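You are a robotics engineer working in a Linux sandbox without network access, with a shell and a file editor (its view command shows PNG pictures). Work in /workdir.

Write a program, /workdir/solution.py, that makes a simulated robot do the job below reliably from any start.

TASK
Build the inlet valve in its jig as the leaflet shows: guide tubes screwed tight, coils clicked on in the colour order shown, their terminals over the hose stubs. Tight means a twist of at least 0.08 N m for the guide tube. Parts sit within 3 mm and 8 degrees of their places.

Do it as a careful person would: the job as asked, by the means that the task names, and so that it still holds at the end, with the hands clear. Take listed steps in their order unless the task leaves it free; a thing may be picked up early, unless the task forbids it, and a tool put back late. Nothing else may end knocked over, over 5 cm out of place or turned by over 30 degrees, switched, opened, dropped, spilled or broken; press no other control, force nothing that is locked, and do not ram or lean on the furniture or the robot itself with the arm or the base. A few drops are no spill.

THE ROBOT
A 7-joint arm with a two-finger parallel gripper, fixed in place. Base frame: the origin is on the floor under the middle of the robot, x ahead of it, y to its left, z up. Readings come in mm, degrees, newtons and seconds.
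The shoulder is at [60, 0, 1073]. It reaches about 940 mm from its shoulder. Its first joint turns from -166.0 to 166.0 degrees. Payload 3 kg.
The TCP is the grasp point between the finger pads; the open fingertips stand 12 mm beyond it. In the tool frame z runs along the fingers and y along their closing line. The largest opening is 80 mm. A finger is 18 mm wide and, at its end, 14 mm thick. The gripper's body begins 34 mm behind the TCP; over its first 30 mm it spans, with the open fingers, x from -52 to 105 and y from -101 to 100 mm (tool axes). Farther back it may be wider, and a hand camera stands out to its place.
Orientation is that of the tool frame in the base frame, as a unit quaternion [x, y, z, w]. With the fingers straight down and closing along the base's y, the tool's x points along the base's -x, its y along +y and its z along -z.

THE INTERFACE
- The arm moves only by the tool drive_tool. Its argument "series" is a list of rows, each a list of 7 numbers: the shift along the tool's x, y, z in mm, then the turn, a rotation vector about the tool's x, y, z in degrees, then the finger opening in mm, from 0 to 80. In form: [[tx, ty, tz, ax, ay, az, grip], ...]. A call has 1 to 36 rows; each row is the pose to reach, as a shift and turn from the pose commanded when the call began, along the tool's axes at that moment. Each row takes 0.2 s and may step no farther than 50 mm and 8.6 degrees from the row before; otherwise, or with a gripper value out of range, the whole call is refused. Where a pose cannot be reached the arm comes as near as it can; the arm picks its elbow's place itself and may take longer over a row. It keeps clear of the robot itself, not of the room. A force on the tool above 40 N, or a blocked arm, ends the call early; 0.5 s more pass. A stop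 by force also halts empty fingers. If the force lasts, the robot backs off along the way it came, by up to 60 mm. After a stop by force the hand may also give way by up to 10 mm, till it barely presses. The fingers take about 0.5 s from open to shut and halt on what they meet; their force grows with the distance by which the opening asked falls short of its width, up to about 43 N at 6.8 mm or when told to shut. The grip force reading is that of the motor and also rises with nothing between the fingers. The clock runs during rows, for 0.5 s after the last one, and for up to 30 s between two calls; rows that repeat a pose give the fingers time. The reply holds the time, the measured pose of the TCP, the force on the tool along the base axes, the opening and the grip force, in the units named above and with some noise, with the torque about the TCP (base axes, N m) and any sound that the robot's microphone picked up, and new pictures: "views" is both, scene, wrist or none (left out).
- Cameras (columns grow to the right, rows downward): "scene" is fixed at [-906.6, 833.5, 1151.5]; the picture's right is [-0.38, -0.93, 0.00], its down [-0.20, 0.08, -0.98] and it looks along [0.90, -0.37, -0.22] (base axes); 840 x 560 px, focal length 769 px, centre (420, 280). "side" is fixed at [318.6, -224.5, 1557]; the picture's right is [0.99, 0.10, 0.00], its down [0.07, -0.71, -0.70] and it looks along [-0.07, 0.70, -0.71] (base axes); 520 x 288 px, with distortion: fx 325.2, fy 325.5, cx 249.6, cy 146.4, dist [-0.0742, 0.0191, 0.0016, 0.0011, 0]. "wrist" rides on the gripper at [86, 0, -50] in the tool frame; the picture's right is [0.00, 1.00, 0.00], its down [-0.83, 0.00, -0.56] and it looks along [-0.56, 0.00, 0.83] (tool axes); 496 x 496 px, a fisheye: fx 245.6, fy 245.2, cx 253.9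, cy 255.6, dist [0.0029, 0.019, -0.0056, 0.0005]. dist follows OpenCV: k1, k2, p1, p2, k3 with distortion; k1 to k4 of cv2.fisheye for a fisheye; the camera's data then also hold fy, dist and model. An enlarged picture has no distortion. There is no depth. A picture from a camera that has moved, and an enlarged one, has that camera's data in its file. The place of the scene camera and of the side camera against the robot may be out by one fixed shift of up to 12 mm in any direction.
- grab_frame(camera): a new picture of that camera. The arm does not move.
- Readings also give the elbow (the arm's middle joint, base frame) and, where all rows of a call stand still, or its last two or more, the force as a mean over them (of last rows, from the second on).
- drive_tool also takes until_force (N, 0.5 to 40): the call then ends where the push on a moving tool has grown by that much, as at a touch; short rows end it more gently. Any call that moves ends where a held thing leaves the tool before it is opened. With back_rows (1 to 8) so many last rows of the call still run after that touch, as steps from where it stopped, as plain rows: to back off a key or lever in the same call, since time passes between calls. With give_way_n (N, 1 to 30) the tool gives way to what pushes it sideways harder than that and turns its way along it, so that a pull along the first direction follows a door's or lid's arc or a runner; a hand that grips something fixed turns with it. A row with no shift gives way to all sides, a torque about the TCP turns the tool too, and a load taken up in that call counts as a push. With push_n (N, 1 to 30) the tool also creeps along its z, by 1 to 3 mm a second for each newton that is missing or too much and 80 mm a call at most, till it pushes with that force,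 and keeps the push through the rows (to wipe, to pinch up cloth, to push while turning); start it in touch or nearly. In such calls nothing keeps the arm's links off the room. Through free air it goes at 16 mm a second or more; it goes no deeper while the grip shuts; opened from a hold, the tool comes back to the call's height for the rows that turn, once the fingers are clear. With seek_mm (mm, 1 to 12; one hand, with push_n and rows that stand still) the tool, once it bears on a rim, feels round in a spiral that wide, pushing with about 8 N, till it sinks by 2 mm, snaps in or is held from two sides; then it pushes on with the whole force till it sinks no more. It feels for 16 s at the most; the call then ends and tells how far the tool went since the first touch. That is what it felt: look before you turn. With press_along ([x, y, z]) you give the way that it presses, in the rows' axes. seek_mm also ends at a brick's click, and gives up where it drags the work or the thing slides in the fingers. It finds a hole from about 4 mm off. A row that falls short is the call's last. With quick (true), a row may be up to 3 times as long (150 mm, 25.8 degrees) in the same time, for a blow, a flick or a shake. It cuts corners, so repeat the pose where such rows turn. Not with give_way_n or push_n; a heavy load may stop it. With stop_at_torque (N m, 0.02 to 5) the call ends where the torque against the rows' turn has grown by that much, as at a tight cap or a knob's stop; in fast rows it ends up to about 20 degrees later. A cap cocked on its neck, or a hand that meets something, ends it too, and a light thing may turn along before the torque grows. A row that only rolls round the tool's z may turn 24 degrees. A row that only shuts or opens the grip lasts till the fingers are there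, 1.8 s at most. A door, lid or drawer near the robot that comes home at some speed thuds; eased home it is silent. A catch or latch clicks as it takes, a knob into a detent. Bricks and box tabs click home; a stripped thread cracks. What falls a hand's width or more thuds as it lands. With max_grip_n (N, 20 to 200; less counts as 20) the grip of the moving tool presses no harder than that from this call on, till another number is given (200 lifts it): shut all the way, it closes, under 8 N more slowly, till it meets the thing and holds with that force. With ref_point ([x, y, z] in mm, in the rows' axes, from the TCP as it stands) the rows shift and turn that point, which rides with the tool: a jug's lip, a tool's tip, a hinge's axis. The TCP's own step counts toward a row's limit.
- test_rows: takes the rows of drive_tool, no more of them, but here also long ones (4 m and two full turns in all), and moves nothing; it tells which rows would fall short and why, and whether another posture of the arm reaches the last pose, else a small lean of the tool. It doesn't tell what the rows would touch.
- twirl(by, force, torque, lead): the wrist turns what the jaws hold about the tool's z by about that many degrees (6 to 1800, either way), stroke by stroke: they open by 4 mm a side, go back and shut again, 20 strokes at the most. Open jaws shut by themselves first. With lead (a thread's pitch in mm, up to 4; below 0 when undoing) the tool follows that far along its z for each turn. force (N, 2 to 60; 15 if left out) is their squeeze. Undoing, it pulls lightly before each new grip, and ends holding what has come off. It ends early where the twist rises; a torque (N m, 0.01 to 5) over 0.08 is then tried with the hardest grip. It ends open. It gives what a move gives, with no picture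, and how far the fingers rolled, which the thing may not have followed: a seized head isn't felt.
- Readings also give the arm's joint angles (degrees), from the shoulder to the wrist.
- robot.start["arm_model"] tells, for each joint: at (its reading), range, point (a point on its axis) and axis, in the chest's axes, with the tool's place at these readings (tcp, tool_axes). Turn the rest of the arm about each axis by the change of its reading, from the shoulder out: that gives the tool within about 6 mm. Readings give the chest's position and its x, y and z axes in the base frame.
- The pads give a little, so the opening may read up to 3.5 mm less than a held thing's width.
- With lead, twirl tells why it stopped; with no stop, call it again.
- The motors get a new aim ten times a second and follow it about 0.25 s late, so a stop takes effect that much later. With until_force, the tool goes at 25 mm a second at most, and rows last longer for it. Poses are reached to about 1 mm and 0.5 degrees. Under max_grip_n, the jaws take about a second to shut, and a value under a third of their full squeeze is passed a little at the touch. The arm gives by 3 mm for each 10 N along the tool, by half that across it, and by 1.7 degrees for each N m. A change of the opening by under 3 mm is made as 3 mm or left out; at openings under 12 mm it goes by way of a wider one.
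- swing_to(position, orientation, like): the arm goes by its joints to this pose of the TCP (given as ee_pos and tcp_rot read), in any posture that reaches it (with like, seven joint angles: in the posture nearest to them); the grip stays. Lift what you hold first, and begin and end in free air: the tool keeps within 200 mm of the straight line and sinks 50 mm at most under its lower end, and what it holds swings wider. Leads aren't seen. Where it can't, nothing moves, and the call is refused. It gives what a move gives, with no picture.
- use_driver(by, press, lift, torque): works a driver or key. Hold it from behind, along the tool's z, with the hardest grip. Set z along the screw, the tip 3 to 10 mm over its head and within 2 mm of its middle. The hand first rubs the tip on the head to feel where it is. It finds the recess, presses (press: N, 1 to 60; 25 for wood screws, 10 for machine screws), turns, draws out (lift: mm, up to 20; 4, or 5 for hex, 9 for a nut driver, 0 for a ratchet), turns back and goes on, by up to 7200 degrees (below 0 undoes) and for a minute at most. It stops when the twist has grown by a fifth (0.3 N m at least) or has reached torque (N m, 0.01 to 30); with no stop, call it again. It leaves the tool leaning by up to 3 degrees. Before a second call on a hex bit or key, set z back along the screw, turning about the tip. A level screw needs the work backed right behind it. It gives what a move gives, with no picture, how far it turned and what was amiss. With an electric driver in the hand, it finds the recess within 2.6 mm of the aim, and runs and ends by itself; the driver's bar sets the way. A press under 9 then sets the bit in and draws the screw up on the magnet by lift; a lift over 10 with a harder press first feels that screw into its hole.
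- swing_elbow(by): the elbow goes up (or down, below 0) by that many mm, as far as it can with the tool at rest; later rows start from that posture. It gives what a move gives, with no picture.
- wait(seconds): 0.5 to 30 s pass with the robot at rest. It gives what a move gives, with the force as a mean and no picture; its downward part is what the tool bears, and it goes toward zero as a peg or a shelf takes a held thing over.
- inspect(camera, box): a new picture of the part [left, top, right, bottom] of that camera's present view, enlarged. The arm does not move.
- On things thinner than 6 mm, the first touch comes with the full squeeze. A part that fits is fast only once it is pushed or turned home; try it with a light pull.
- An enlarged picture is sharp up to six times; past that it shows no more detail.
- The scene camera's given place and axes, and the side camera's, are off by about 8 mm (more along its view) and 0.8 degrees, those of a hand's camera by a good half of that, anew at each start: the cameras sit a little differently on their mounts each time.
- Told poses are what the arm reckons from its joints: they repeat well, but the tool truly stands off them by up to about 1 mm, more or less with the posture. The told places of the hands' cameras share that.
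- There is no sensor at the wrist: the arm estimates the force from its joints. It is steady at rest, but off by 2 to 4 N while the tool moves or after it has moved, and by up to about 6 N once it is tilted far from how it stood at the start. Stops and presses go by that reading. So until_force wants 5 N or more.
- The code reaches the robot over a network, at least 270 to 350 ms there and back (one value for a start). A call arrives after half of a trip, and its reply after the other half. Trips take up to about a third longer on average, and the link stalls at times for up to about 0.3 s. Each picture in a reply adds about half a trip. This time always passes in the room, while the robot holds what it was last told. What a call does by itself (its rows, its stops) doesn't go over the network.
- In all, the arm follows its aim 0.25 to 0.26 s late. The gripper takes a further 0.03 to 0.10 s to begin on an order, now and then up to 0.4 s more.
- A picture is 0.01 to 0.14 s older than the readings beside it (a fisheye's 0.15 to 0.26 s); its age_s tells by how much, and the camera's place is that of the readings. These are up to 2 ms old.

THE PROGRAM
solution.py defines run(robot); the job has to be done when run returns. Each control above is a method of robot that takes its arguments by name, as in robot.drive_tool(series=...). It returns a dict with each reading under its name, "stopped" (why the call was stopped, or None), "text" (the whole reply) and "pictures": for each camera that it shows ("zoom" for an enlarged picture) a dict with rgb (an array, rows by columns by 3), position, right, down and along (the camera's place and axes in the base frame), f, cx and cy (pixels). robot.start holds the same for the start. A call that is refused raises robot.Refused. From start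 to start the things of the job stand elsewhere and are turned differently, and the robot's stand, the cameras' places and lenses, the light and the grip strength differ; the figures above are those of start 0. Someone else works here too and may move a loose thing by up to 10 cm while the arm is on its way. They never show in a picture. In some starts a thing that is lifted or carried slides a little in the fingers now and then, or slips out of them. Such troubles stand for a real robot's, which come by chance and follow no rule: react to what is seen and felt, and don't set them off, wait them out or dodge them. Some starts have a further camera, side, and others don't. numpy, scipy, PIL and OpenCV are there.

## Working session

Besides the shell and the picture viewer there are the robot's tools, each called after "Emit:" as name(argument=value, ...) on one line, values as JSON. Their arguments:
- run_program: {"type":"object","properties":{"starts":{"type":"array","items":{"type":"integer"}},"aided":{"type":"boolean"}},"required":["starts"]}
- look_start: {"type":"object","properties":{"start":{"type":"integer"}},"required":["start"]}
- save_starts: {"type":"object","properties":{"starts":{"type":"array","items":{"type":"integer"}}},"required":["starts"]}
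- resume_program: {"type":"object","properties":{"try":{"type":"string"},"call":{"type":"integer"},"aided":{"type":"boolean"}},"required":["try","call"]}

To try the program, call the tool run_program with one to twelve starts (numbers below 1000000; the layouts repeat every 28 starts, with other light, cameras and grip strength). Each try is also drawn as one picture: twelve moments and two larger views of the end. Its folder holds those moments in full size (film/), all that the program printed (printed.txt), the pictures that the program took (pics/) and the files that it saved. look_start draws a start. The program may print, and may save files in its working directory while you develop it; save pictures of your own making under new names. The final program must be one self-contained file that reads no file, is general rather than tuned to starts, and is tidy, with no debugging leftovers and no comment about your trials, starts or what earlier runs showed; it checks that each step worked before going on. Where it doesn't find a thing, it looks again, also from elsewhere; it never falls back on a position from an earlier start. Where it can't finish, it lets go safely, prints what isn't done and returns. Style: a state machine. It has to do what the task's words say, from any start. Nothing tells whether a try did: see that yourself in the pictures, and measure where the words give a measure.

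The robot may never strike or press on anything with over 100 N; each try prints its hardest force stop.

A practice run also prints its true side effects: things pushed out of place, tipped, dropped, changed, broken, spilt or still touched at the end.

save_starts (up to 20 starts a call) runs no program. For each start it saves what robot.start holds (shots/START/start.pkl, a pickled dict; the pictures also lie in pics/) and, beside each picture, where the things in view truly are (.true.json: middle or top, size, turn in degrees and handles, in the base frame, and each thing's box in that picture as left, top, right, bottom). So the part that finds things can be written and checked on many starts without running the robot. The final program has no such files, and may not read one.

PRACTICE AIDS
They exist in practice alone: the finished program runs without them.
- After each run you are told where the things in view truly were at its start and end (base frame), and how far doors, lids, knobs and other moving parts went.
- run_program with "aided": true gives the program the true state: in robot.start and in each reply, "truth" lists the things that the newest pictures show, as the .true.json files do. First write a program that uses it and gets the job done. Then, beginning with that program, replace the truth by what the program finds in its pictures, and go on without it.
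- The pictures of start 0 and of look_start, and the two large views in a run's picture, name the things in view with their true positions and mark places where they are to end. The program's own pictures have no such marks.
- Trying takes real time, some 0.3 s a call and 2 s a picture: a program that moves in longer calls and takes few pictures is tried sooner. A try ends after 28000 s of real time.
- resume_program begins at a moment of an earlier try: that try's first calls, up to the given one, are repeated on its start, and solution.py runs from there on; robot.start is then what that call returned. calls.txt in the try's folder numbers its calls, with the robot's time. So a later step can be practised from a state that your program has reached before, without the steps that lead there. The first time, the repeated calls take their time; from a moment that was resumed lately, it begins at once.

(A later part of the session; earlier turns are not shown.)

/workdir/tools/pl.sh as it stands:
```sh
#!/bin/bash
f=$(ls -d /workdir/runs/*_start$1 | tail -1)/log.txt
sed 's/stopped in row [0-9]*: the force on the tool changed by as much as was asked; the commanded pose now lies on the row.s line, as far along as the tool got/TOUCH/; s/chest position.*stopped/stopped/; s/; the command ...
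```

```bash
cd /workdir && ls runs | tail -8 && wc -l src/*.py && W=200 tools/pl.sh 60 | head -150
```

```text
020_start73
021_start66
022_start86
023_start86
024_start56
024_start57
024_start59
024_start60
    99 src/a_geometry.py
    92 src/b_shapes.py
   272 src/c_vision.py
    79 src/d_kin.py
    47 src/e_models.py
   111 src/f_scene.py
   103 src/g_room.py
   130 src/h_hand.py
   217 src/i_parts.py
   321 src/j_plan.py
   195 src/k_sight.py
   141 src/l_eyes.py
    72 src/m_finder.py
   240 src/n_skills.py
   238 src/o_machine.py
  2357 total
[0] FIND_BOARD  (real 1)
[11] CALIBRATE  (real 6)
   centred by [-0.02  0.2  -0.  ]
[71] READ_LEAFLET  (real 32)
[79] SURVEY  (real 35)
  sweep 10 [-344.  -92.    0.] [('coil', 'red', 1), ('coil', 'blue', 1), ('coil', 'green', 1), ('strainer', 'yellow', 1), ('guide tube', None, 3), ('diaphragm', None, 3), ('plunger', None, 3)]
   locate red coil [ 59.5 -73.   15.8] -> True [ 60.1 -73.8  15.5] tilt 0 sup [0.56, 0.5] #38
   locate blue coil [ 287.8 -104.5   16.1] -> True [ 288.1 -104.6   15.5] tilt 0 sup [0.6] #40
   locate green coil [ -76.1 -122.2   16.5] -> True [ -75.3 -122.    15.5] tilt 0 sup [0.57] #42
   locate yellow strainer [-12.1  74.4  13.5] -> True [-11.7  74.1  13.2] tilt 0 sup [0.64] #44
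   locate  guide tube [48.  69.  13.1] -> True [47.9 68.9 12.6] tilt 103 sup [0.53] #46
   locate  guide tube [146.9  11.6  13.1] -> True [147.6  11.8  12.6] tilt 102 sup [0.51] #48
   locate  guide tube [276.6 109.3  12.6] -> True [277.2 110.   12.6] tilt 102 sup [0.33, 0.45] #51
   locate  diaphragm [-197.6  -83.7   10.3] -> True [-197.1  -83.6    9.5] tilt 0 sup [0.74] #53
   locate  diaphragm [-239.7 -111.1    9.3] -> True [-239.8 -111.5    9.5] tilt 0 sup [0.72] #55
   locate  diaphragm [  21.6 -156.1   -4. ] -> True [  21.8 -155.5   -4.3] tilt 106 sup [0.73] #57
   locate  plunger [-332.4  -39.4   15.3] -> True [-332.1  -38.9   14. ] tilt 0 sup [0.63] #59
   locate  plunger [ 352.9 -115.6   -8.1] -> False  tilt 90 sup [0.31, 0.22] #62
   locate  plunger [ -22.8 -144.2   -8.3] -> True [ -24.8 -144.4   -9. ] tilt 90 sup [0.61] #64
   locate  plunger [-299.  -119.1    6.4] -> False  tilt 94 sup [0.4, 0.42] #67
   locate  plunger [-271.2 -119.     6.4] -> False  tilt 93 sup [0.5, 0.45] #70
   locate  plunger [353.1 115.3 -11.2] -> True [353.7 116.4 -13.7] tilt 90 sup [0.39, 0.72] #73
[371] GRASP strainer [-11.7  74.1  13.2] tilt 0 lean 0 w 4 (real 197)
   refit 2 [-0.41  0.09  0.04] 3.6 [0.85 0.84] #75
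   body [ 0.15 -0.17 -0.26] -0.13 0.59 2 #77
   in hand 0.2 0.1 sup 0.9 open 3.1 #78
   inserted [-0.12  0.28  0.61] F [-0.3, -0.3, 0.8]
[416] PRESS  (real 220)
      [418] stop: TOUCH | heard None F [-0.3 -0.8 -0.4] at [-75.2   0.4  62.6] open 3.1 {}
   pressed 12 [-75.33   0.49  34.41] []
   body [-0.13 -0.18 -0.39] -0.18 0.55 2 #80
   misfit [0.5 1.1] [-0.29  0.25  0.32] [ 0.5  0.9 -0.2] 2 sup 0.64
Done: yellow strainer in the inlet
[432] GRASP diaphragm [-197.1  -83.6    9.5] tilt 0 lean 0 w 15 (real 230)
   refit 2 [ 0.16 -0.28 -0.16] 0.0 [0.73 0.76] #82
   body [-0.07 -0.01  0.62] 0.25 0.51 2 #84
   in hand 0.1 -0.8 sup 0.6 open 13.9 #85
      [474] stop: TOUCH | heard None F [ 0.7  0.6 -2.4] at [-25.4  -0.2  56.3] open 13.9 {}
   FEEL from [-25.4  -0.2  56.3]
      [480] stop: stopped in row 3: it sank and bears again, or is held from two sides | heard None F [ 0.4  1.6 -2.8] at [-23.3  -1.5  48.7] open 13.9 {}
   FEEL to [-23.3  -1.5  48.7]
   inserted [ 1.44 -0.74  1.57] F [0.4, 1.6, -2.8]
[480] PRESS  (real 258)
      [482] stop: TOUCH | heard None F [-0.2  0.6 -1.5] at [-23.3  -1.   48. ] open 13.9 {}
   pressed 12 [-23.58  -0.25  23.87] []
   body [ 0.61 -0.16 -0.1 ] 0.03 0.57 2 #87
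   misfit [0.2 0.3] [-0.03 -0.11  0.14] [-0.   0.3 -0.1] 2 sup 0.58
Done: diaphragm on seat 1
[496] GRASP diaphragm [-239.8 -111.5    9.5] tilt 0 lean 0 w 15 (real 268)
   refit 2 [-0.02  0.09  0.13] 0.0 [0.78 0.81] #89
   body [-0.14 -0.1  -0.32] 0.08 0.46 2 #91
   in hand 0.4 -0.0 sup 0.72 open 13.9 #92
   inserted [0.61 0.34 0.91] F [0.5, -0.5, 1.6]
[540] PRESS  (real 292)
      [542] stop: TOUCH | heard None F [ 0.9 -0.3 -1.8] at [25.7 -0.  48. ] open 13.9 {}
   pressed 12 [25.33  0.77 24.01] []
   body [-0.04  0.08  0.1 ] -0.12 0.55 2 #94
   misfit [0.4 0.6] [0.26 0.26 0.16] [ 0.4 -0.5 -1.8] 2 sup 0.52
Done: diaphragm on seat 2
[556] RESTAGE diaphragm [  21.8 -155.5   -4.3] tilt 106 lean 22 w 15 to tilt 32 (real 302)
   refit 2 [ 0.33  0.11 -0.14] 0.4 [0.72 0.82] #96
   in hand -1.2 1.5 sup 0.61 open 13.9 #97
      [597] stop: TOUCH | heard None F [-0.2  1.2 -2.8] at [-203.  -113.5   25.7] open 13.9 {}
   locate  diaphragm [-202.7 -112.9    9.5] -> True [-204.8 -116.3    9.5] tilt 0 sup [0.54] #99
[607] GRASP diaphragm [-204.8 -116.3    9.5] tilt 0 lean 0 w 15 (real 324)
   refit 2 [ 0.18  0.16 -0.1 ] 0.0 [0.77 0.76] #101
      [631] stop: the held thing left the tool | heard None F [11.2 -3.7  1.3] at [-36.7 -36.5 112.9] open 0.0 {}
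INSERT: the part slipped out of the fingers
[631] RECOVER  (real 331)
   locate  diaphragm [-36.1 -36.3   9.5] -> False  tilt 0 sup [0.2] #103
[643] SURVEY  (real 336)
  sweep 1 [-36.08 -36.31   0.  ] [('diaphragm', None, 1)]
   locate  diaphragm [-78.3 -45.8  10.2] -> True [-77.7 -45.8   9.5] tilt 0 sup [0.56] #108
[669] GRASP diaphragm [-77.7 -45.8   9.5] tilt 0 lean 0 w 15 (real 348)
   refit 2 [-0.67  0.71 -0.13] 0.0 [0.78 0.83] #110
   body [-0.02 -0.03  0.28] -0.0 0.51 2 #112
   in hand 0.2 -0.2 sup 0.7 open 13.6 #113
   inserted [-0.4  -0.27  0.35] F [-0.7, -0.7, 1.0]
[714] PRESS  (real 371)
      [716] stop: TOUCH | heard None F [-0.4  0.1 -0.8] at [75.3 -0.4 48. ] open 13.6 {}
   pressed 12 [74.56 -0.16 23.35] []
   body [ 0.06  0.08 -0.35] -0.1 0.48 2 #115
   misfit [0.4 0.2] [-0.3   0.02  0.24] [-0.1 -0.1  2.7] 2 sup 0.57
Done: diaphragm on seat 3
[730] RESTAGE plunger [ -24.8 -144.4   -9. ] tilt 90 lean 24 w 10 to tilt 0 (real 383)
   refit 2 [0.8  0.04 0.16] 0.1 [0.9  0.81] #117
   in hand 0.1 4.0 sup 0.67 open 8.8 #118
      [773] stop: TOUCH | heard None F [-1.9  2.4 -2.8] at [-208.4 -116.3   23.2] open 8.8 {}
   locate  plunger [-200.3 -108.2   14. ] -> True [-200.5 -108.    14. ] tilt 0 sup [0.72] #120
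[785] GRASP plunger [-200.5 -108.    14. ] tilt 0 lean 0 w 10 (real 408)
   refit 2 [-0.32 -0.16  0.13] 0.0 [0.93 0.9 ] #122
   body [-0.15 -0.15  0.12] 0.02 0.55 2 #124
   in hand 0.1 -0.6 sup 0.79 open 8.8 #125
   inserted [0.02 0.44 0.33] F [-1.4, -1.2, 0.8]
[827] PRESS  (real 427)
   pressed 12 [-25.56   1.68  33.73] []
   body [ 0.13  0.19 -0.17] 0.05 0.6 2 #127
   misfit [1.1 0.3] [-0.74  0.77  0.11] [ 0.2 -0.2 -3.8] 2 sup 0.69
Done: plunger on seat 1
[844] RESTAGE plunger [-332.1  -38.9   14. ] tilt 0 lean 6 w 10 to tilt 0 (real 438)
   refit 2 [-0.04 -0.22 -0.14] 0.0 [0.89 0.86] #129
   in hand -0.1 -1.1 sup 0.8 open 9.2 #130
      [880] stop: TOUCH | heard None F [-0.8  1.7 -1.7] at [-239.3 -108.6   21.9] open 9.2 {}
   locate  plunger [-239.9 -108.    14. ] -> True [-240.4 -108.1   14. ] tilt 0 sup [0.86] #132
[891] GRASP plunger [-240.4 -108.1   14. ] tilt 0 lean 0 w 10 (real 457)
   refit 2 [ 0.22 -0.41  0.04] 0.0 [0.81 0.87] #134
   body [ 0.08  0.09 -0.07] -0.0 0.54 2 #136
   in hand 1.2 -0.5 sup 0.75 open 8.8 #137
      [931] stop: TOUCH | heard None F [ 0.   0.8 -1.1] at [25.5 -0.  59. ] open 8.8 {}
   inserted [-0.    0.32  1.52] F [0.0, 0.8, -1.1]
[931] PRESS  (real 475)
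      [934] stop: TOUCH | heard None F [-1.6  1.1 -1. ] at [25.3  0.3 59. ] open 8.8 {}
   pressed 12 [24.83  0.68 35.52] []
   body [0.   0.1  0.12] -0.05 0.54 2 #139
   misfit [0.8 0.4] [-0.43  0.6  -0.16] [-0.  -0.4  2.5] 2 sup 0.7
Done: plunger on seat 2
[947] RESTAGE guide tube [277.2 110.   12.6] tilt 102 lean 18 w 15 to tilt 102 (real 486)
   refit 2 [ 0.02  0.57 -0.18] 0.7 [0.58 0.5 ] #141
   in hand 0.1 -0.7 sup 0.48 open 13.9 #142
      [986] stop: TOUCH | heard None F [-0.3  2.1 -1.7] at [238.6  63.1  22.3] open 13.9 {}
   locate  guide tube [240.8  69.8  12.6] -> True [240.6  69.9  12.6] tilt 102 sup [0.53] #144
[998] RESTAGE guide tube [240.6  69.9  12.6] tilt 102 lean 0 w 15 to tilt 102 (real 508)
   refit 2 [ 0.23 -0.37 -0.47] 0.1 [0.59 0.55] #146
   in hand -0.3 1.4 sup 0.44 open 13.9 #147
      [1033] stop: TOUCH | heard None F [-0.8  0.9 -1.5] at [237.3  63.6  21.1] open 13.9 {}
   locate  guide tube [239.6  70.3  12.6] -> True [239.7  70.   12.6] tilt 102 sup [0.6] #149
[1045] RESTAGE guide tube [239.7  70.   12.6] tilt 102 lean 0 w 15 to tilt 102 (real 529)
   refit 2 [ 0.08 -0.1  -0.24] 0.1 [0.61 0.55] #151
   in hand -0.4 1.0 sup 0.42 open 13.9 #152
      [1080] stop: TOUCH | heard None F [-1.3  1.5 -2.4] at [237.6  63.8  21.7] open 13.9 {}
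   locate  guide tube [239.8  70.1  12.6] -> True [240.4  70.3  12.6] tilt 102 sup [0.59] #154
[1092] RESTAGE guide tube [240.4  70.3  12.6] tilt 102 lean 0 w 15 to tilt 102 (real 550)
   refit 2 [ 0.01 -0.01 -0.17] 0.1 [0.62 0.53] #156
   in hand 0.2 0.2 sup 0.47 open 13.9 #157
      [1128] stop: TOUCH | heard None F [ 0.   1.3 -1.5] at [237.8  64.   21.7] open 13.9 {}
   locate  guide tube [240.2  70.6  12.6] -> True [240.2  70.6  12.6] tilt 102 sup [0.57] #159
[1139] RESTAGE guide tube [240.2  70.6  12.6] tilt 102 lean 0 w 15 to tilt 102 (real 572)
   refit 2 [ 0.04 -0.11 -0.16] 0.1 [0.61 0.53] #161
   in hand -0.2 1.1 sup 0.43 open 13.9 #162
      [1175] stop: TOUCH | heard None F [-1.1  0.5 -1.2] at [237.7  63.8  22. ] open 13.9 {}
   locate  guide tube [240.1  70.3  12.6] -> True [240.   70.4  12.6] tilt 102 sup [0.59] #164
[1187] RESTAGE guide tube [240.   70.4  12.6] tilt 102 lean 0 w 15 to tilt 102 (real 593)
   refit 2 [ 0.2  -0.24 -0.19] 0.0 [0.61 0.52] #166
   in hand 0.2 1.0 sup 0.47 open 13.9 #167
      [1222] stop: TOUCH | heard None F [-1.8  1.4 -2.6] at [237.7  63.3  21.9] open 13.9 {}
   locate  guide tube [240.1  69.7  12.6] -> True [239.5  69.8  12.6] tilt 102 sup [0.55] #169
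[1234] RESTAGE guide tube [239.5  69.8  12.6] tilt 102 lean 0 w 15 to tilt 102 (real 616)
   refit 2 [ 0.05 -0.07  0.04] 0.1 [0.62 0.51] #171
   in hand 0.4 8.4 sup 0.4 open 13.9 #172
   SLID
```

```bash
cd /workdir && cat src/o_machine.py src/n_skills.py
```

```text
# ---------------------------------------------------------------------------------------------------------------------
# The state machine
# ---------------------------------------------------------------------------------------------------------------------

State = Enum("State", "FIND_BOARD CALIBRATE READ_LEAFLET SURVEY CHOOSE LOCATE RESTAGE GRASP INSERT PRESS TIGHTEN "
                      "CLICK RELEASE VERIFY RECHECK RESEAT INSPECT RECOVER FINISH DONE")
FASTENING = {TUBES: State.TIGHTEN, COILS: State.CLICK}
MOST_SETBACKS, MOST_RESTAGINGS = 12, 14
OTHER_SIDES = (0, 25, -25)


class Builder:
    """Each state is a method that does one step and returns the next state; a Trouble leads to RECOVER.

    The valve body lies loose in its jig, so a part that may be fast on it is never lifted, only put right there.
    """

    def __init__(self, robot):
        self.hand = Hand(robot)
        views = [View(picture) for picture in robot.start["pictures"].values()]
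        self.room = Room(search_board(views, self.hand.kinematics.shoulder)[0])
        self.planner = Planner(self.hand, self.room)
        self.eyes = Eyes(self.hand, self.room, self.planner)
        self.finder = Finder(self.eyes, self.room)
        self.handler = Handler(self.hand, self.room, self.planner, self.eyes)
        self.places = []
        self.part = self.move = self.trouble = self.hint = None
        self.setbacks = self.restagings = 0
        self.inspected = False

    @property
    def open_places(self):
        return [place for place in self.places if not (place.part and place.part.fitted)]

    @property
    def place(self):
        return next(iter(self.open_places), None)

    def run(self):
        state = State.FIND_BOARD
        while state is not State.DONE:
            try:
                state = getattr(self, state.name.lower())()
            except (Trouble, self.hand.robot.Refused) as trouble:
                print(f"{state.name}: {trouble}")
                self.trouble, self.setbacks = trouble, self.setbacks + 1
                state = State.RECOVER if self.setbacks < MOST_SETBACKS + 3 else State.DONE

    def find_board(self):
        self.hand.set_grip(OPEN)
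        if not any(self.eyes.find_body(yaw, 12 + abs(yaw) / 2) for yaw in OTHER_SIDES):
            raise Trouble("the valve body isn't in sight")
        if not any(self.eyes.find_leaflet(yaw) for yaw in OTHER_SIDES):
            raise Trouble("the leaflet isn't in sight")
        return State.SURVEY if self.places else State.CALIBRATE

    def calibrate(self):
        if not self.eyes.calibrate():
            raise Trouble("the sights of the valve body don't agree")
        self.eyes.centre_camera()
        return State.READ_LEAFLET

    def read_leaflet(self):
        for yaw in OTHER_SIDES:
            colours = self.eyes.find_leaflet(yaw) and self.eyes.read_leaflet(yaw)
            if colours:
                self.places = leaflet_steps(colours)
                return State.SURVEY
        raise Trouble("the leaflet can't be read")

    def survey(self):
        """Finds every loose part, those that are easiest to tell first."""
        order = (COILS, STRAINERS, TUBES, DIAPHRAGMS, PLUNGERS)
        self.hand.set_grip(OPEN)
        self.finder.find(Counter((place.kind, place.colour) for kind in order for place in self.open_places
                                 if place.kind is kind), self.hint)
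        if not self.room.loose(self.place.kind, self.place.colour):
            raise Trouble(f"no {self.place.kind.name} is in sight")
        return State.CHOOSE

    def choose(self):
        """Picks the next move: with a part for the next place if it can be, else with one that is in its way."""
        if not self.place:
            return State.FINISH if self.inspected else State.INSPECT
        if self.place.part:
            return State.RECHECK
        parts = sorted(self.room.loose(self.place.kind, self.place.colour), key=lambda part: (
            part.kind.flips(part.frame), np.linalg.norm(part.middle - self.room.body[:3, 3])))
        if not parts:
            return State.SURVEY
        neighbours = [other for other in self.room.parts if not other.fitted and other not in parts
                      and np.linalg.norm(other.middle - parts[0].middle) < 130]
        neighbours.sort(key=lambda other: np.linalg.norm(other.middle - parts[0].middle))
        for plan, candidates in ((self.planner.progress, parts), (self.planner.clearing, parts + neighbours)):
            for self.part in candidates:
                self.move = plan(self.part)
                if self.move:
                    return State.GRASP if self.move.release is None else State.RESTAGE
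        self.part = parts[0]
        raise Trouble(f"the fingers can't get at a {self.place.kind.name}")

    def locate(self):
        if self.finder.locate(self.part, 16):
            return State.CHOOSE
        self.room.parts.remove(self.part)
        self.hint, self.part = self.part.middle, None
        return State.SURVEY

    def restage(self):
        """Takes a part that can't go into the valve as it is and sets it down in a better way."""
        self.restagings += 1
        if self.restagings > MOST_RESTAGINGS:
            raise Trouble(f"no {self.place.kind.name} gets to stand")
        self.handler.grasp(self.part, self.move)
        self.handler.lift()
        self.handler.set_down(self.move.release)
        return State.LOCATE

    def grasp(self):
        self.handler.grasp(self.part, self.move)
        self.handler.lift()
        return State.INSERT

    def insert(self):
        self.handler.insert(self.place)
        self.place.part = self.part
        return FASTENING.get(self.part.kind, State.PRESS)

    def press(self):
        self.handler.press(12)
        return State.RELEASE

    def tighten(self):
        self.place.fast |= self.handler.tighten()
        return State.VERIFY

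    def click(self):
        for force in (26, 33):
            self.place.fast |= bool(self.hand.sounds)
            if not self.place.fast:
                self.handler.press(force)
        self.place.fast |= bool(self.hand.sounds)
        return State.RELEASE

    def release(self):
        self.handler.let_go(self.handler.width + (3.5 if self.part.kind is COILS else 8))
        return State.VERIFY

    def verify(self):
        """Checks the part from where the hand has just let it go."""
        if not self.accept(self.eyes.look_twice(self.part.middle, 55, self.part)):
            raise Trouble(f"the {self.place} doesn't sit right")
        return State.CHOOSE

    def accept(self, views):
        """Closes the present place if its part is fast, where it has to be, and the pictures show it in place."""
        place = self.place
        distance, turned = self.handler.misfit(place, views)
        if distance > PLACE_TOLERANCE or turned > TURN_TOLERANCE or place.kind in FASTENING and not place.fast:
            return False
        place.part.fitted, self.part, self.hint, self.setbacks, self.restagings = True, None, None, 0, 0
        return True

    def recheck(self):
        """Checks a part that has been put in from other sides; one that is loose and well off is fetched anew."""
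        place, self.part = self.place, self.place.part
        target = self.room.body @ place.frame
        views = self.eyes.views(carry(target, place.kind.shape.middle), 55, 170, 2, self.part)
        if not views:
            raise Trouble(f"there is no sight of the {place}")
        if self.accept(views):
            return State.CHOOSE
        if place.fast or self.part.seen and gap(self.part.frame, target)[0] < 4 and angle(self.part.frame[:3, 2], Z) < 6:
            return State.RESEAT
        place.part = None
        return State.LOCATE

    def reseat(self):
        move = self.planner.top_grasp(self.part)
        if not move:
            raise Trouble(f"the fingers can't get at the {self.place}")
        self.handler.grasp(self.part, move)
        self.handler.straighten(self.place)
        return FASTENING.get(self.part.kind, State.PRESS)

    def inspect(self):
        """Opens the places of the parts that still show, to be checked once more."""
        self.inspected = True
        for place in self.places:
            place.part.fitted = place.kind not in (STRAINERS, COILS)
        return State.CHOOSE

    def recover(self):
        """Frees the hand, then looks again: at the part in question or, after several setbacks, at everything."""
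        handler, room, put_in = self.handler, self.room, self.place and self.place.part
        if not handler.part:
            handler.unclamp()
        elif isinstance(self.trouble, Dropped):
            handler.forget()
            handler.unclamp()
            self.part.frame = self.landing(self.part)
        elif put_in:
            handler.let_go(handler.width + 3.5)
        else:
            handler.lift()
            handler.put_away()
        if self.setbacks >= MOST_SETBACKS or self.places and not self.place:
            return State.FINISH
        if put_in:
            return State.RECHECK
        if self.part and self.setbacks % 4:
            return State.LOCATE
        room.parts = [part for part in room.parts if part.fitted or gap(part.frame, room.body)[0] < 100]
        self.planner.shunned, self.part = [], None
        return State.FIND_BOARD

    def landing(self, part):
        """Where a part that fell is likely to be: in its place if it was over that, else on what lies under it."""
        target = self.room.body @ self.place.frame
        if np.linalg.norm((part.frame - target)[:2, 3]) < 12:
            return pose(part.frame[:3, :3], target[:3, 3] + Z * self.place.bearing)
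        return part.kind.toppled(part.frame, self.room.floor(part.middle))

    def finish(self):
        self.eyes.go_to_sight(self.room.board[:3, 3], 400, 0, 12)
        self.hand.set_grip(OPEN)
        return State.DONE


def run(robot):
    builder = Builder(robot)
    builder.run()
    for place in builder.open_places:
        print(f"Not done: {place}")
    if not builder.places:
        print("Not done: the valve isn't built, as the workplace couldn't be made out")
    elif not builder.open_places:
        print("The inlet valve is built.")
# ---------------------------------------------------------------------------------------------------------------------
# Handling parts
# ---------------------------------------------------------------------------------------------------------------------

TOUCH, HOVER = 6.0, 18.0
TIGHT_TORQUE, THREAD_PITCH, THREAD_RUN = 0.13, 1.5, 4.7
PLACE_TOLERANCE, TURN_TOLERANCE = 2.2, 5.0


@dataclass(eq=False)
class Place:
    """Where a part belongs: its pose on the body, and how high over that it enters, is past all rims and bears."""
    kind: Kind
    colour: str
    frame: np.ndarray
    entry: float
    inside: float = 4.0
    bearing: float = 0.0
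    part: Part = None
    fast: bool = False

    def __str__(self):
        where = "in the inlet" if self.frame[0, 3] == INLET_X else f"on seat {SEAT_XS.index(self.frame[0, 3]) + 1}"
        return " ".join(filter(None, (self.colour, self.kind.name, where)))


def leaflet_steps(colours):
    return [Place(STRAINERS, "yellow", shift(INLET_X, 0, 33.8), 14),
            *(Place(DIAPHRAGMS, None, shift(x, 0, 23.0), 12) for x in SEAT_XS),
            *(Place(PLUNGERS, None, shift(x, 0, 34.0), 10) for x in SEAT_XS),
            *(Place(TUBES, None, shift(x, 0, 26.8), 38, THREAD_RUN + 1.8, THREAD_RUN) for x in SEAT_XS),
            *(Place(COILS, colour, shift(x, 0, 46.0), 36, 5.0, 1.0) for x, colour in zip(SEAT_XS, colours))]


class Handler:
    """Takes, carries, sets down and fits parts. While a part is held, the room doesn't list it."""

    def __init__(self, hand, room, planner, eyes):
        self.hand, self.room, self.planner, self.eyes = hand, room, planner, eyes
        self.part = self.held = None
        self.width = 0.0

    def hold(self, held):
        self.held = held
        self.planner.load = with_radius(carry(held, self.part.kind.shape.corners[::4]))

    def forget(self):
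        """Gives the held part back to the room, where the hand now has it."""
        self.part.frame = self.hand.tool @ self.held
        self.room.parts.append(self.part)
        self.part, self.planner.load, self.hand.least_opening = None, np.zeros((0, 4)), -np.inf

    def approach(self, part, station):
        """Goes to just before a grasp and measures the part again from there."""
        kind = part.kind
        self.hand.set_grip(station.opening)
        self.planner.travel(backed(station.tool, APPROACH), station.posture)
        views = self.eyes.look_twice(part.middle, kind.shape.radius + 12, part)
        frame = refit(kind, part.frame, views)
        if support(kind.shape, frame, views[-1:]) < 0.85 * kind.least_support:
            raise Trouble(f"the {kind.name} isn't where it was")
        part.frame = frame

    def grasp(self, part, move):
        """Closes the fingers on a part."""
        hand, kind, opening = self.hand, part.kind, move.station.opening
        part.frame, grip = move.frame, inverse(move.frame) @ move.station.tool
        self.approach(part, move.station)
        tool = part.frame @ grip
        if gap(tool, move.station.tool)[0] > 2.5 and self.planner.margins(tool[None], opening, part)[0] < -0.8:
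            raise Trouble(f"the {kind.name} has shifted to where this grip has no room")
        hand.glide(backed(tool, APPROACH - 10))
        hand.glide(backed(tool, 5), 5, until_force=10)
        if not hand.stopped:
            hand.glide(tool, 1.5, until_force=TOUCH)
        if gap(hand.tool, tool)[0] > 3:
            raise Trouble(f"the fingers met something on the way to the {kind.name}")
        if hand.stopped:
            hand.glide(backed(hand.tool, 0.6))
        hand.set_grip(0, max_grip_n=28 if kind is TUBES else 40)
        if not 0.45 * move.width < hand.opening < move.width + 2:
            hand.set_grip(opening)
            raise Trouble(f"the fingers didn't close on the {kind.name} as they should")
        self.room.parts.remove(part)
        self.part, self.width = part, hand.opening + 0.6
        self.hold(shift(*(inverse(hand.tool) @ tool)[:3, 3] * [1, 0, 1]) @ inverse(grip))
        hand.least_opening, hand.sounds = 0.4 * hand.opening, []

    def lift(self):
        self.hand.glide(raised(self.hand.aim, LIFT), 12)

    def check_hold(self):
        """Follows a slide of the part in the fingers; tells whether there was one."""
        hand, kind = self.hand, self.part.kind
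        views = [self.eyes.look(carry(hand.tool @ self.held, kind.shape.middle), kind.shape.radius + 14)]
        frame = refit_in_hand(kind.shape, hand.tool @ self.held, hand.tool, views)
        if support(kind.shape, frame, views) < 0.6 * kind.least_support:
            hand.glide(hand.aim)
            raise Trouble(f"the {kind.name} doesn't show in the fingers as it should")
        distance, turned = gap(np.eye(4), inverse(hand.tool) @ frame @ inverse(self.held))
        slid = distance > 1.3 or turned > 6
        if slid:
            self.hold(inverse(hand.tool) @ frame)
        return slid

    def let_go(self, opening):
        self.forget()
        self.hand.set_grip(opening)
        self.back_off()

    def unclamp(self):
        """Gets the hand clear of whatever it may have closed on."""
        if self.hand.grip < self.hand.opening - 1:
            self.hand.set_grip(self.hand.opening + 4)
        self.back_off()

    def back_off(self):
        self.hand.glide(backed(self.hand.aim, APPROACH), 10, until_force=15)

    def set_down(self, release):
        """Lets the held part go at a free place on the board, at the given tilt."""
        hand, planner, part = self.hand, self.planner, self.part
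        for _ in range(5):
            stations = [station for _, station in planner.put_downs(part, self.held, self.width, release)]
            if not stations:
                break
            station = planner.promising(part, self.held, stations)
            try:
                planner.travel(raised(station.tool, LIFT), station.posture)
            except NoWay:
                continue
            target = station.tool @ self.held
            slid = self.check_hold()
            tool = target @ inverse(self.held)
            if slid and (gap(tool, station.tool)[1] > 10 or planner.margins(tool[None], station.opening)[0] < -0.8):
                continue
            hand.glide(raised(tool, LIFT - 10))
            hand.glide(raised(tool, 5), 5, until_force=8)
            if not hand.stopped:
                hand.glide(raised(tool, -5), 1, until_force=5)
            if hand.tool[2, 3] < tool[2, 3] + 8:
                self.let_go(station.opening)
                part.frame = part.kind.toppled(part.frame, self.room.board[2, 3])
                return
            planner.taken_spots.append(target[:3, 3])
            self.lift()
        raise Trouble(f"there is no place to set the {part.kind.name} down")

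    def put_away(self):
        """Sets the held part down in any way, standing if it nearly does."""
        hand, kind = self.hand, self.part.kind
        frame = kind.levelled(hand.tool @ self.held)
        _, rest, off = kind.nearest_rest(frame)
        for release in [rest] * (off < 45) + [kind.resting(frame[:3, :3])]:
            try:
                return self.set_down(release)
            except Dropped:
                raise
            except Trouble as trouble:
                print(f"Setting down: {trouble}")
        hand.glide(raised(hand.aim, self.room.floor(hand.tool[:3, 3]) - hand.tool[2, 3]), 5, until_force=TOUCH)
        self.let_go(self.width + SPARE_OPENINGS[-1])

    def measure_body(self, views):
        body = fit(BODY, self.room.body, views, (2, 1.2, 0.7, 0.5), LEVEL)
        if support(BODY, body, views) < 0.3:
            body, score = locate_body(self.room.body, views, 12)
            if score < 0.3:
                raise Trouble("the valve body isn't where it was")
        self.room.move_body(body)

    def hover(self, place):
        """Brings the held part over its place; gives the pose on the body that the part is to take."""
        frames = np.array([place.frame @ spin(yaw) for yaw in range(0, 360, place.kind.period or 15)])
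        for _ in range(4):
            tools = self.room.body @ frames @ inverse(self.held)
            postures, costs = self.planner.reach(tools)
            costs += tightness(self.planner.margins(tools, self.width + 3) + 2)
            k = costs.argmin()
            if np.isinf(costs[k]):
                break
            with suppress(NoWay):
                self.planner.travel(raised(tools[k], place.entry + HOVER), postures[k])
                return frames[k]
        raise Trouble(f"the arm can't bring the {place}")

    def insert(self, place):
        """Puts the held part into its place till it bears there."""
        hand, kind, frame = self.hand, place.kind, self.hover(place)
        for _ in range(3):
            views = self.eyes.look_twice(carry(self.room.body @ frame, [0, 0, -10]), 70)
            for view in views:
                view.blockers.append((kind.shape, view.told @ inverse(MOUNT) @ self.held))
            self.measure_body(views)
            self.check_hold()
            if angle(self.held[:3, 2], -Z) > 12 or abs(inverse(self.held)[2, 3] - kind.top_height) > 7:
                raise Trouble(f"the {kind.name} has slid too far in the fingers")
            tool = self.room.body @ frame @ inverse(self.held)
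            hand.sounds.clear()
            hand.glide(raised(tool, place.entry + 5), 5, until_force=10)
            hand.glide(raised(tool, place.bearing - 1.5), 2, until_force=TOUCH + 1)
            if hand.tool[2, 3] - tool[2, 3] > place.inside - 0.7:
                hand.feel(10, 3)
            if hand.tool[2, 3] - tool[2, 3] < place.inside:
                return
            hand.glide(raised(hand.aim, tool[2, 3] + place.entry + HOVER - hand.tool[2, 3]), 5)
        raise Trouble(f"the {place} doesn't go in")

    def straighten(self, place):
        """Turns a held part that sits in its place to the heading that it should have, if any."""
        if place.kind.period:
            off = heading((inverse(self.room.body @ place.frame) @ self.hand.tool @ self.held)[:3, 0])
            self.hand.glide(self.hand.aim @ spin(wrap(off, place.kind.period)), stop_at_torque=0.4)

    def press(self, force):
        """Pushes the held part home."""
        self.hand.glide(raised(self.hand.aim, -0.6 * force), 1.0, until_force=force)

    def tighten(self):
        """Screws the held tube in and lets it go; tells whether the twist reached the torque."""
        hand = self.hand
        hand.glide(raised(hand.tool, -1.5), 1.0, until_force=TOUCH)
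        self.forget()
        tight = any("torque asked for" in hand.twirl(720, 15, TIGHT_TORQUE, THREAD_PITCH) for _ in range(3))
        self.unclamp()
        return tight

    def misfit(self, place, views):
        """Takes the pose of a place's part from pictures; gives its distance and angle from where it belongs."""
        self.measure_body(views)
        part, target = place.part, self.room.body @ place.frame
        frame = Recogniser(part, views, self.room).polished(target)
        part.seen = support(part.kind.shape, frame, views) > 0.85 * part.kind.least_support
        if not part.seen:
            return np.inf, np.inf
        part.frame = frame
        distance, turned = gap(frame, target)
        return distance, turned if part.kind.period else angle(frame[:3, 2], Z)
```

```bash
cd /workdir && cat src/j_plan.py
```

```text
# ---------------------------------------------------------------------------------------------------------------------
# Planning
# ---------------------------------------------------------------------------------------------------------------------

APPROACH, LIFT = 45.0, 50.0
FAR = 3000.0
FLOORS = [box((-FAR, FAR), (-FAR, FAR), (-200, -BOARD_THICKNESS)), box((-350, 350), (-130, 130), (-100, 0))]
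RACK, JIG = box((-306, -154), (-13.5, 13.5), (-9, 8)), box((-113.5, 113.5), (-33.5, 33.5), (-9, 8))
BODY_SOLIDS = [drum(15, 0, INLET_RIM, INLET_X), box((-75, 75), (-10, 10), (0, 23)),
               *(drum(16, 0, SEAT_RIM, x) for x in SEAT_XS),
               *(box((x - 6.5, x + 6.5), (-42.5, 0), (0, 19)) for x in SEAT_XS)]
LEAFLET_SOLID = box((-218, 218), (-4, 310), (-170, 1.5))
BACK_OF_TABLE = box((-FAR, FAR), (370, FAR), (-20, 180))


@dataclass
class Station:
    """A tool pose with the posture that reaches it and the finger opening to have there."""
    tool: np.ndarray
    posture: np.ndarray
    opening: float = OPEN


@dataclass
class Move:
    """A way to take a part up: the part's pose, the grasp, the width between the pads and the tilt to let it go in."""
    frame: np.ndarray
    station: Station
    width: float
    release: np.ndarray = None


class Room:
    """What is known of the workplace."""

    def __init__(self, board):
        self.board = self.body = board
        self.leaflet = None
        self.parts = []

    def move_body(self, body):
        """Takes a new measurement of the valve body, which its parts follow, and the board too if it is far off."""
        for part in self.parts:
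            if part.fitted:
                part.frame = body @ inverse(self.body) @ part.frame
        self.body = body
        if gap(body, self.board)[0] > 4:
            self.board = body

    def loose(self, kind, colour):
        return [part for part in self.parts if part.kind is kind and part.colour == colour and not part.fitted]

    def occupied(self, point):
        return min(thing.distance(point) for thing in self.things()) < 2

    def floors(self):
        return [solid.placed(self.board) for solid in FLOORS]

    def solids(self, without=None):
        return self.floors() + self.things(without)

    def things(self, without=None):
        """All that stands on the board and the table; till the leaflet is found, wherever it might."""
        solids = [solid.placed(self.board) for solid in (RACK, JIG, BACK_OF_TABLE)]
        solids += [solid.placed(self.body) for solid in BODY_SOLIDS]
        solids += [solid for part in self.parts if part is not without for solid in part.solids]
        if self.leaflet is None:
            return solids + [box((-400, 300), (260, 500), (0, 260)).placed(self.board),
                             box((-400, 300), (170, 500), (0, 130)).placed(self.board)]
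        return solids + [LEAFLET_SOLID.placed(self.leaflet)]

    def footing(self, kind, frame, without=None):
        """By how much a part at a pose would float above everything or sink into the board or the table."""
        points = carry(frame, kind.shape.corners)
        below, beside = (min(solid.distance(points).min() for solid in solids)
                         for solids in (self.floors(), self.things(without)))
        return max(-below, min(below, beside))

    def floor(self, point):
        """The height of the board or the table under a point."""
        on_board = (np.abs(carry(inverse(self.board), point)[..., :2]) < BOARD_HALF).all(-1)
        return self.board[2, 3] - BOARD_THICKNESS * ~on_board


def backed(tools, distance):
    return tools @ shift(z=-distance)


def raised(tools, height):
    return shift(z=height) @ tools


def lowest(tools, spheres):
    """The height of the lowest of some spheres that ride with each tool pose."""
    return (tools[:, 2, :3] @ spheres[:, :3].T - spheres[:, 3]).min(1) + tools[:, 2, 3]


def tightness(margin):
    return np.where(margin < 0, np.inf, 2.0 * np.exp(-np.maximum(margin, 0) / 3))


class Planner:
    """Chooses grips, places and ways that keep the hand and the arm clear."""

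    def __init__(self, hand, room):
        self.hand, self.room, self.kinematics = hand, room, hand.kinematics
        self.shunned, self.taken_spots = [], []
        self.load = np.zeros((0, 4))

    def margins(self, tools, openings, without=None):
        """By how much the fingers and the hand are clear at each pose."""
        solids = self.room.solids(without)
        margins = (tool_clearance(solids, tools, HAND_POINTS) - HAND_MARGIN) / 3
        openings = np.broadcast_to(openings, len(tools))
        for opening in np.unique(openings):
            same = (openings == opening) & (margins >= 0)
            if same.any():
                fingers = tool_clearance(solids, tools[same], finger_points(opening)) - FINGER_MARGIN
                margins[same] = np.minimum(margins[same], fingers)
        return margins

    def reach(self, tools, near=None):
        """The best posture for each pose and its cost, infinite if there is none."""
        postures, costs = self.kinematics.solutions(tools)
        clear = arm_clearance(self.kinematics, self.room.solids(), postures.reshape(-1, 7)).reshape(costs.shape)
        travel = np.abs(postures - (self.hand.posture if near is None else near)).max(2)
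        folded = np.maximum(postures[..., 3] - 135, 0) / 15 * (0.3 + np.abs(np.sin(np.radians(postures[..., 4]))))
        costs = np.where(clear > ARM_MARGIN, 0.4 * costs + travel / 250 + np.exp(-clear / 20) + folded, np.inf)
        for posture in self.shunned:
            costs[(np.abs(postures - posture) < [12, 20, 30, 8, 30, 25, 40]).all(2)] = np.inf
        rows, best = np.arange(len(tools)), costs.argmin(1)
        return postures[rows, best], costs[rows, best]

    def workable(self, tools, widths, without, near=None):
        """Cost, posture and finger opening for working at each pose, coming and going by straight moves."""
        costs, openings = np.full(len(tools), np.inf), np.zeros(len(tools))
        for k, spare in enumerate(SPARE_OPENINGS):
            margins = self.margins(tools, widths + spare, without)
            for way in (backed(tools, APPROACH / 3), backed(tools, APPROACH * 2 / 3), backed(tools, APPROACH),
                        raised(tools, LIFT / 2), raised(tools, LIFT)):
                free = margins >= 0
                margins[free] = np.minimum(margins[free], self.margins(way[free], widths[free] + spare, without) + 1)
            cost = tightness(margins) + 0.8 * k
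            openings, costs = np.where(cost < costs, widths + spare, openings), np.minimum(cost, costs)
        postures, free = np.zeros((len(tools), 7)), np.isfinite(costs)
        if free.any():
            postures[free], effort = self.reach(tools[free], near)
            for way in (backed(tools[free], APPROACH), raised(tools[free], LIFT)):
                there, arrived = self.kinematics.converge(way, postures[free], 8, relax=False)
                effort = np.where(arrived, effort + 0.2 * self.kinematics.strain(there)[0], np.inf)
            costs[free] += effort
        return costs, postures, openings

    def cheapest(self, tools, widths, costs, without, wanted, near=None, batch=120, batches=25):
        """Works through poses by rising cost till enough are workable; gives their indices, costs and stations."""
        found = []
        order = np.argsort(costs)[:np.isfinite(costs).sum()]
        for start in range(0, min(len(order), batch * batches), batch):
            index = order[start:start + batch]
            extra, postures, openings = self.workable(tools[index], widths[index], without, near)
            found += [(k, costs[k] + cost, Station(tools[k], posture, opening))
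                      for k, cost, posture, opening in zip(index, extra, postures, openings) if np.isfinite(cost)]
            if sum(cost < costs[index[-1]] + 2.5 for _, cost, _ in found) >= wanted:
                break
        return sorted(found, key=lambda entry: entry[1])

    def top_grasp(self, part):
        """The move that takes a standing part straight from above, or None."""
        grips, frame = part.kind.top_grips, part.kind.twins(part.frame)[0]
        found = self.cheapest(frame @ grips.tools, grips.widths, grips.costs, part, 1)
        return Move(frame, found[0][2], grips.widths[0]) if found else None

    def free_spots(self, part):
        """Places on the board with room for a part, and their costs."""
        spots = carry(self.room.board, grid(np.arange(-320, 321, 40), [-108, -80, 70, 104], [0]))
        others = self.room.things(part) + [drum(30, -50, 50).placed(shift(*spot)) for spot in self.taken_spots[-3:]]
        room = np.min([solid.distance(spots + Z * rise) for solid in others for rise in (4, 30)], axis=0)
        out = np.linalg.norm((spots - self.kinematics.shoulder)[:, :2], axis=1)
        costs = (np.exp((35 - room) / 15) + np.linalg.norm(spots - part.middle, axis=1) / 500
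                 + np.linalg.norm(spots - self.room.board[:3, 3], axis=1) / 700)
        keep = (room > 30) & (out > 350) & (out < 720)
        return spots[keep], costs[keep]

    def put_downs(self, part, held, width, release, near=None):
        """Costs and stations at which a part, held at the given pose in the tool's frame, is on the board."""
        spots, spot_costs = self.free_spots(part)
        centred = shift(*-carry(release, part.kind.shape.middle)[:2]) @ release @ inverse(held)
        tools = np.array([shift(*spot) @ spin(yaw) @ centred for spot in spots for yaw in range(0, 360, 20)])
        tools = tools.reshape(-1, 4, 4)
        outward = unit((tools[:, :3, 3] - self.kinematics.shoulder) * [1, 1, 0])
        lean, lie = (np.einsum("ij,ij->i", frames[:, :3, 2], outward) for frames in (tools, tools @ held))
        costs = np.repeat(spot_costs, 18) + 0.5 * (1 - lean) + 0.7 * (1 + lie)
        costs[self.margins_on_floors(tools) < 0] = np.inf
        found = self.cheapest(tools, np.full(len(tools), width), costs, part, 8, near, batches=6)
        return [(cost, station) for _, cost, station in found]

    def margins_on_floors(self, tools):
        return tool_clearance(self.room.floors(), tools, HAND_CORNERS) - HAND_MARGIN

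    def restaging(self, part, frame, grips, release):
        """The cheapest move by which a part can be taken up and let go on the board at a given tilt, or None."""
        pads = with_radius(grid([-PAD_HALF, PAD_HALF], [-20, 20], [FINGER_TIP]))
        for tilt, floor in ((frame, self.room.floor(frame[:3, 3]) - BOARD_THICKNESS), (release, 0)):
            tools = tilt @ grips.tools
            grips = grips[(tools[:, 2, 2] < -0.2) & (np.abs(tools[:, 2, 1]) < 0.5) & (lowest(tools, pads) > floor)]
        grips = grips[tool_clearance(self.room.floors(), frame @ grips.tools, pads) > FINGER_MARGIN]
        picks, puts = frame @ grips.tools, release @ grips.tools
        above = lowest(puts, HAND_CORNERS) - HAND_MARGIN
        costs = (grips.costs + tightness(lowest(puts, pads) - FINGER_MARGIN) + 3 * np.abs(puts[:, 2, 1])
                 + tightness((above + BOARD_THICKNESS) / 6) + tightness(self.margins_on_floors(picks) / 3)
                 + 1.5 * ((1 + picks[:, 2, 2]) ** 2 + (1 + puts[:, 2, 2]) ** 2))
        plans, tried = [], []
        for k, cost, station in self.cheapest(picks, grips.widths, costs, part, 12):
            if len(plans) >= 3 or len(tried) >= 12:
                break
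            if all(gap(station.tool, other)[1] > 5 or gap(station.tool, other)[0] > 6 for other in tried):
                tried.append(station.tool)
                found = self.put_downs(part, inverse(grips.tools[k]), grips.widths[k], release, station.posture)
                if found:
                    plans.append((cost + found[0][0], Move(frame, station, grips.widths[k], release)))
        return min(plans, key=lambda plan: plan[0])[1] if plans else None

    def progress(self, part):
        """A move that takes a standing part to the valve or brings another nearer to standing, or None."""
        kind = part.kind
        twins = kind.twins(part.frame)
        flips = kind.flips(twins[0])
        if not flips:
            return self.top_grasp(part)
        moves = (self.restaging(part, frame, kind.grips, kind.release(rest, frame, slack))
                 for fewer, rest in kind.rests if fewer < flips for slack in sorted({0, kind.slack}) for frame in twins)
        return next(filter(None, moves), None)

    def clearing(self, part):
        """A move that takes a part as it lies to a free place, or None."""
        kind = part.kind
        frame = kind.twins(part.frame)[0]
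        tilt = kind.resting(frame[:3, :3])
        return self.restaging(part, frame, kind.grips, tilt) or self.restaging(part, frame, kind.loose_grips, tilt)

    def promising(self, part, held, stations):
        """The first of some put-down stations from which the work with the part can go on, else the very first."""
        tried = []
        for station in stations:
            if len(tried) < 8 and all(max(gap(station.tool, other)) > 45 for other in tried):
                tried.append(station.tool)
                landed = part.kind.toppled(station.tool @ held, self.room.board[2, 3])
                if self.progress(Part(part.kind, landed)):
                    return station
        return stations[0]

    def viewpoints(self, point, distance, without=None):
        """Tool poses from which the hand camera has a free sight of a point, with postures, costs and directions."""
        out = heading(point - self.kinematics.shoulder)
        choices = grid([distance, 1.3 * distance], np.arange(-180, 180, 30), [8, 22, 36, 50])
        tools = np.array([self.hand.aimed(point, far, out + yaw, pitch) for far, yaw, pitch in choices])
        sights = unit((tools @ self.hand.camera)[:, :3, 3] - point)
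        lines = point + sights[:, None] * np.arange(20, distance, 10)[:, None]
        free_sight = clearance(self.room.things(without), lines, np.zeros(lines.shape[1]))
        postures, costs = self.reach(tools)
        costs += 0.6 * (choices[:, 0] > distance) + np.clip(20 - free_sight, 0, None) / 8 + (choices[:, 2] / 70) ** 2
        costs[self.margins(tools, self.hand.grip) < 5] = np.inf
        return tools, postures, costs, sights

    def swing_is_clear(self, start, end):
        postures = np.linspace(start, end, int(np.abs(end - start).max() / 2.5) + 3)
        tools = self.kinematics.forward(postures)[2]
        solids, spheres = self.room.solids(), np.concatenate([hand_points(self.hand.opening), self.load])
        margins = np.minimum(tool_clearance(solids, tools, spheres), arm_clearance(self.kinematics, solids, postures))
        way = tools[:, :3, 3]
        from_ends = np.linalg.norm(way[:, None] - way[[0, -1]], axis=2)
        needed = np.minimum((margins[[0, -1]] - 2 + 0.15 * from_ends).min(1), 25)
        stray = np.linalg.norm(np.cross(way - way[0], unit(way[-1] - way[0])), axis=1).max()
        return (margins >= needed).all() and stray < 150 and way[:, 2].min() > way[[0, -1], 2].min() - 35

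    def routes(self, goal):
        """Clear ways to a station as lists of stations, the most direct first."""
        here = Station(self.hand.tool, self.hand.posture)

        def near(station, tool):
            postures, arrived = self.kinematics.converge(tool[None], station.posture[None])
            return Station(tool, postures[0]) if arrived[0] else None

        def between(height):
            posture = (here.posture + goal.posture) / 2
            tool = self.kinematics.forward(posture)[2][0]
            tool = pose(aligning(tool[:3, 2], -Z) @ tool[:3, :3], (here.tool[:3, 3] + goal.tool[:3, 3]) / 2)
            tool[2, 3] = self.room.board[2, 3] + height
            return near(Station(tool, posture), tool)

        def over(station, height):
            inward = unit((self.kinematics.shoulder - station.tool[:3, 3]) * [1, 1, 0])
            return near(station, moved(station.tool, (Z + 0.3 * inward) * height))

        def candidates():
            yield [goal]
            for height in (60, 130):
                up, down = over(here, height), over(goal, height)
                middle = between(100 + height)
                yield from ([up, goal], [down, goal], [middle, goal], [up, down, goal], [up, middle, down, goal])

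        for route in candidates():
            if all(route) and all(self.swing_is_clear(a.posture, b.posture) for a, b in zip([here] + route, route)):
                yield route

    def travel(self, tool, posture):
        """Takes the hand and its load to a pose."""
        goal = Station(tool, self.kinematics.converge(tool[None], posture[None], 12, relax=False)[0][0])
        for _ in range(2):
            for route in self.routes(goal):
                before = self.hand.reply
                if all(self.hand.swing(station.tool, station.posture) and not self.hand.stopped for station in route):
                    return
                if self.hand.reply is not before:
                    break
            else:
                break
        self.shunned.append(goal.posture)
        raise NoWay("the arm finds no clear way")
```

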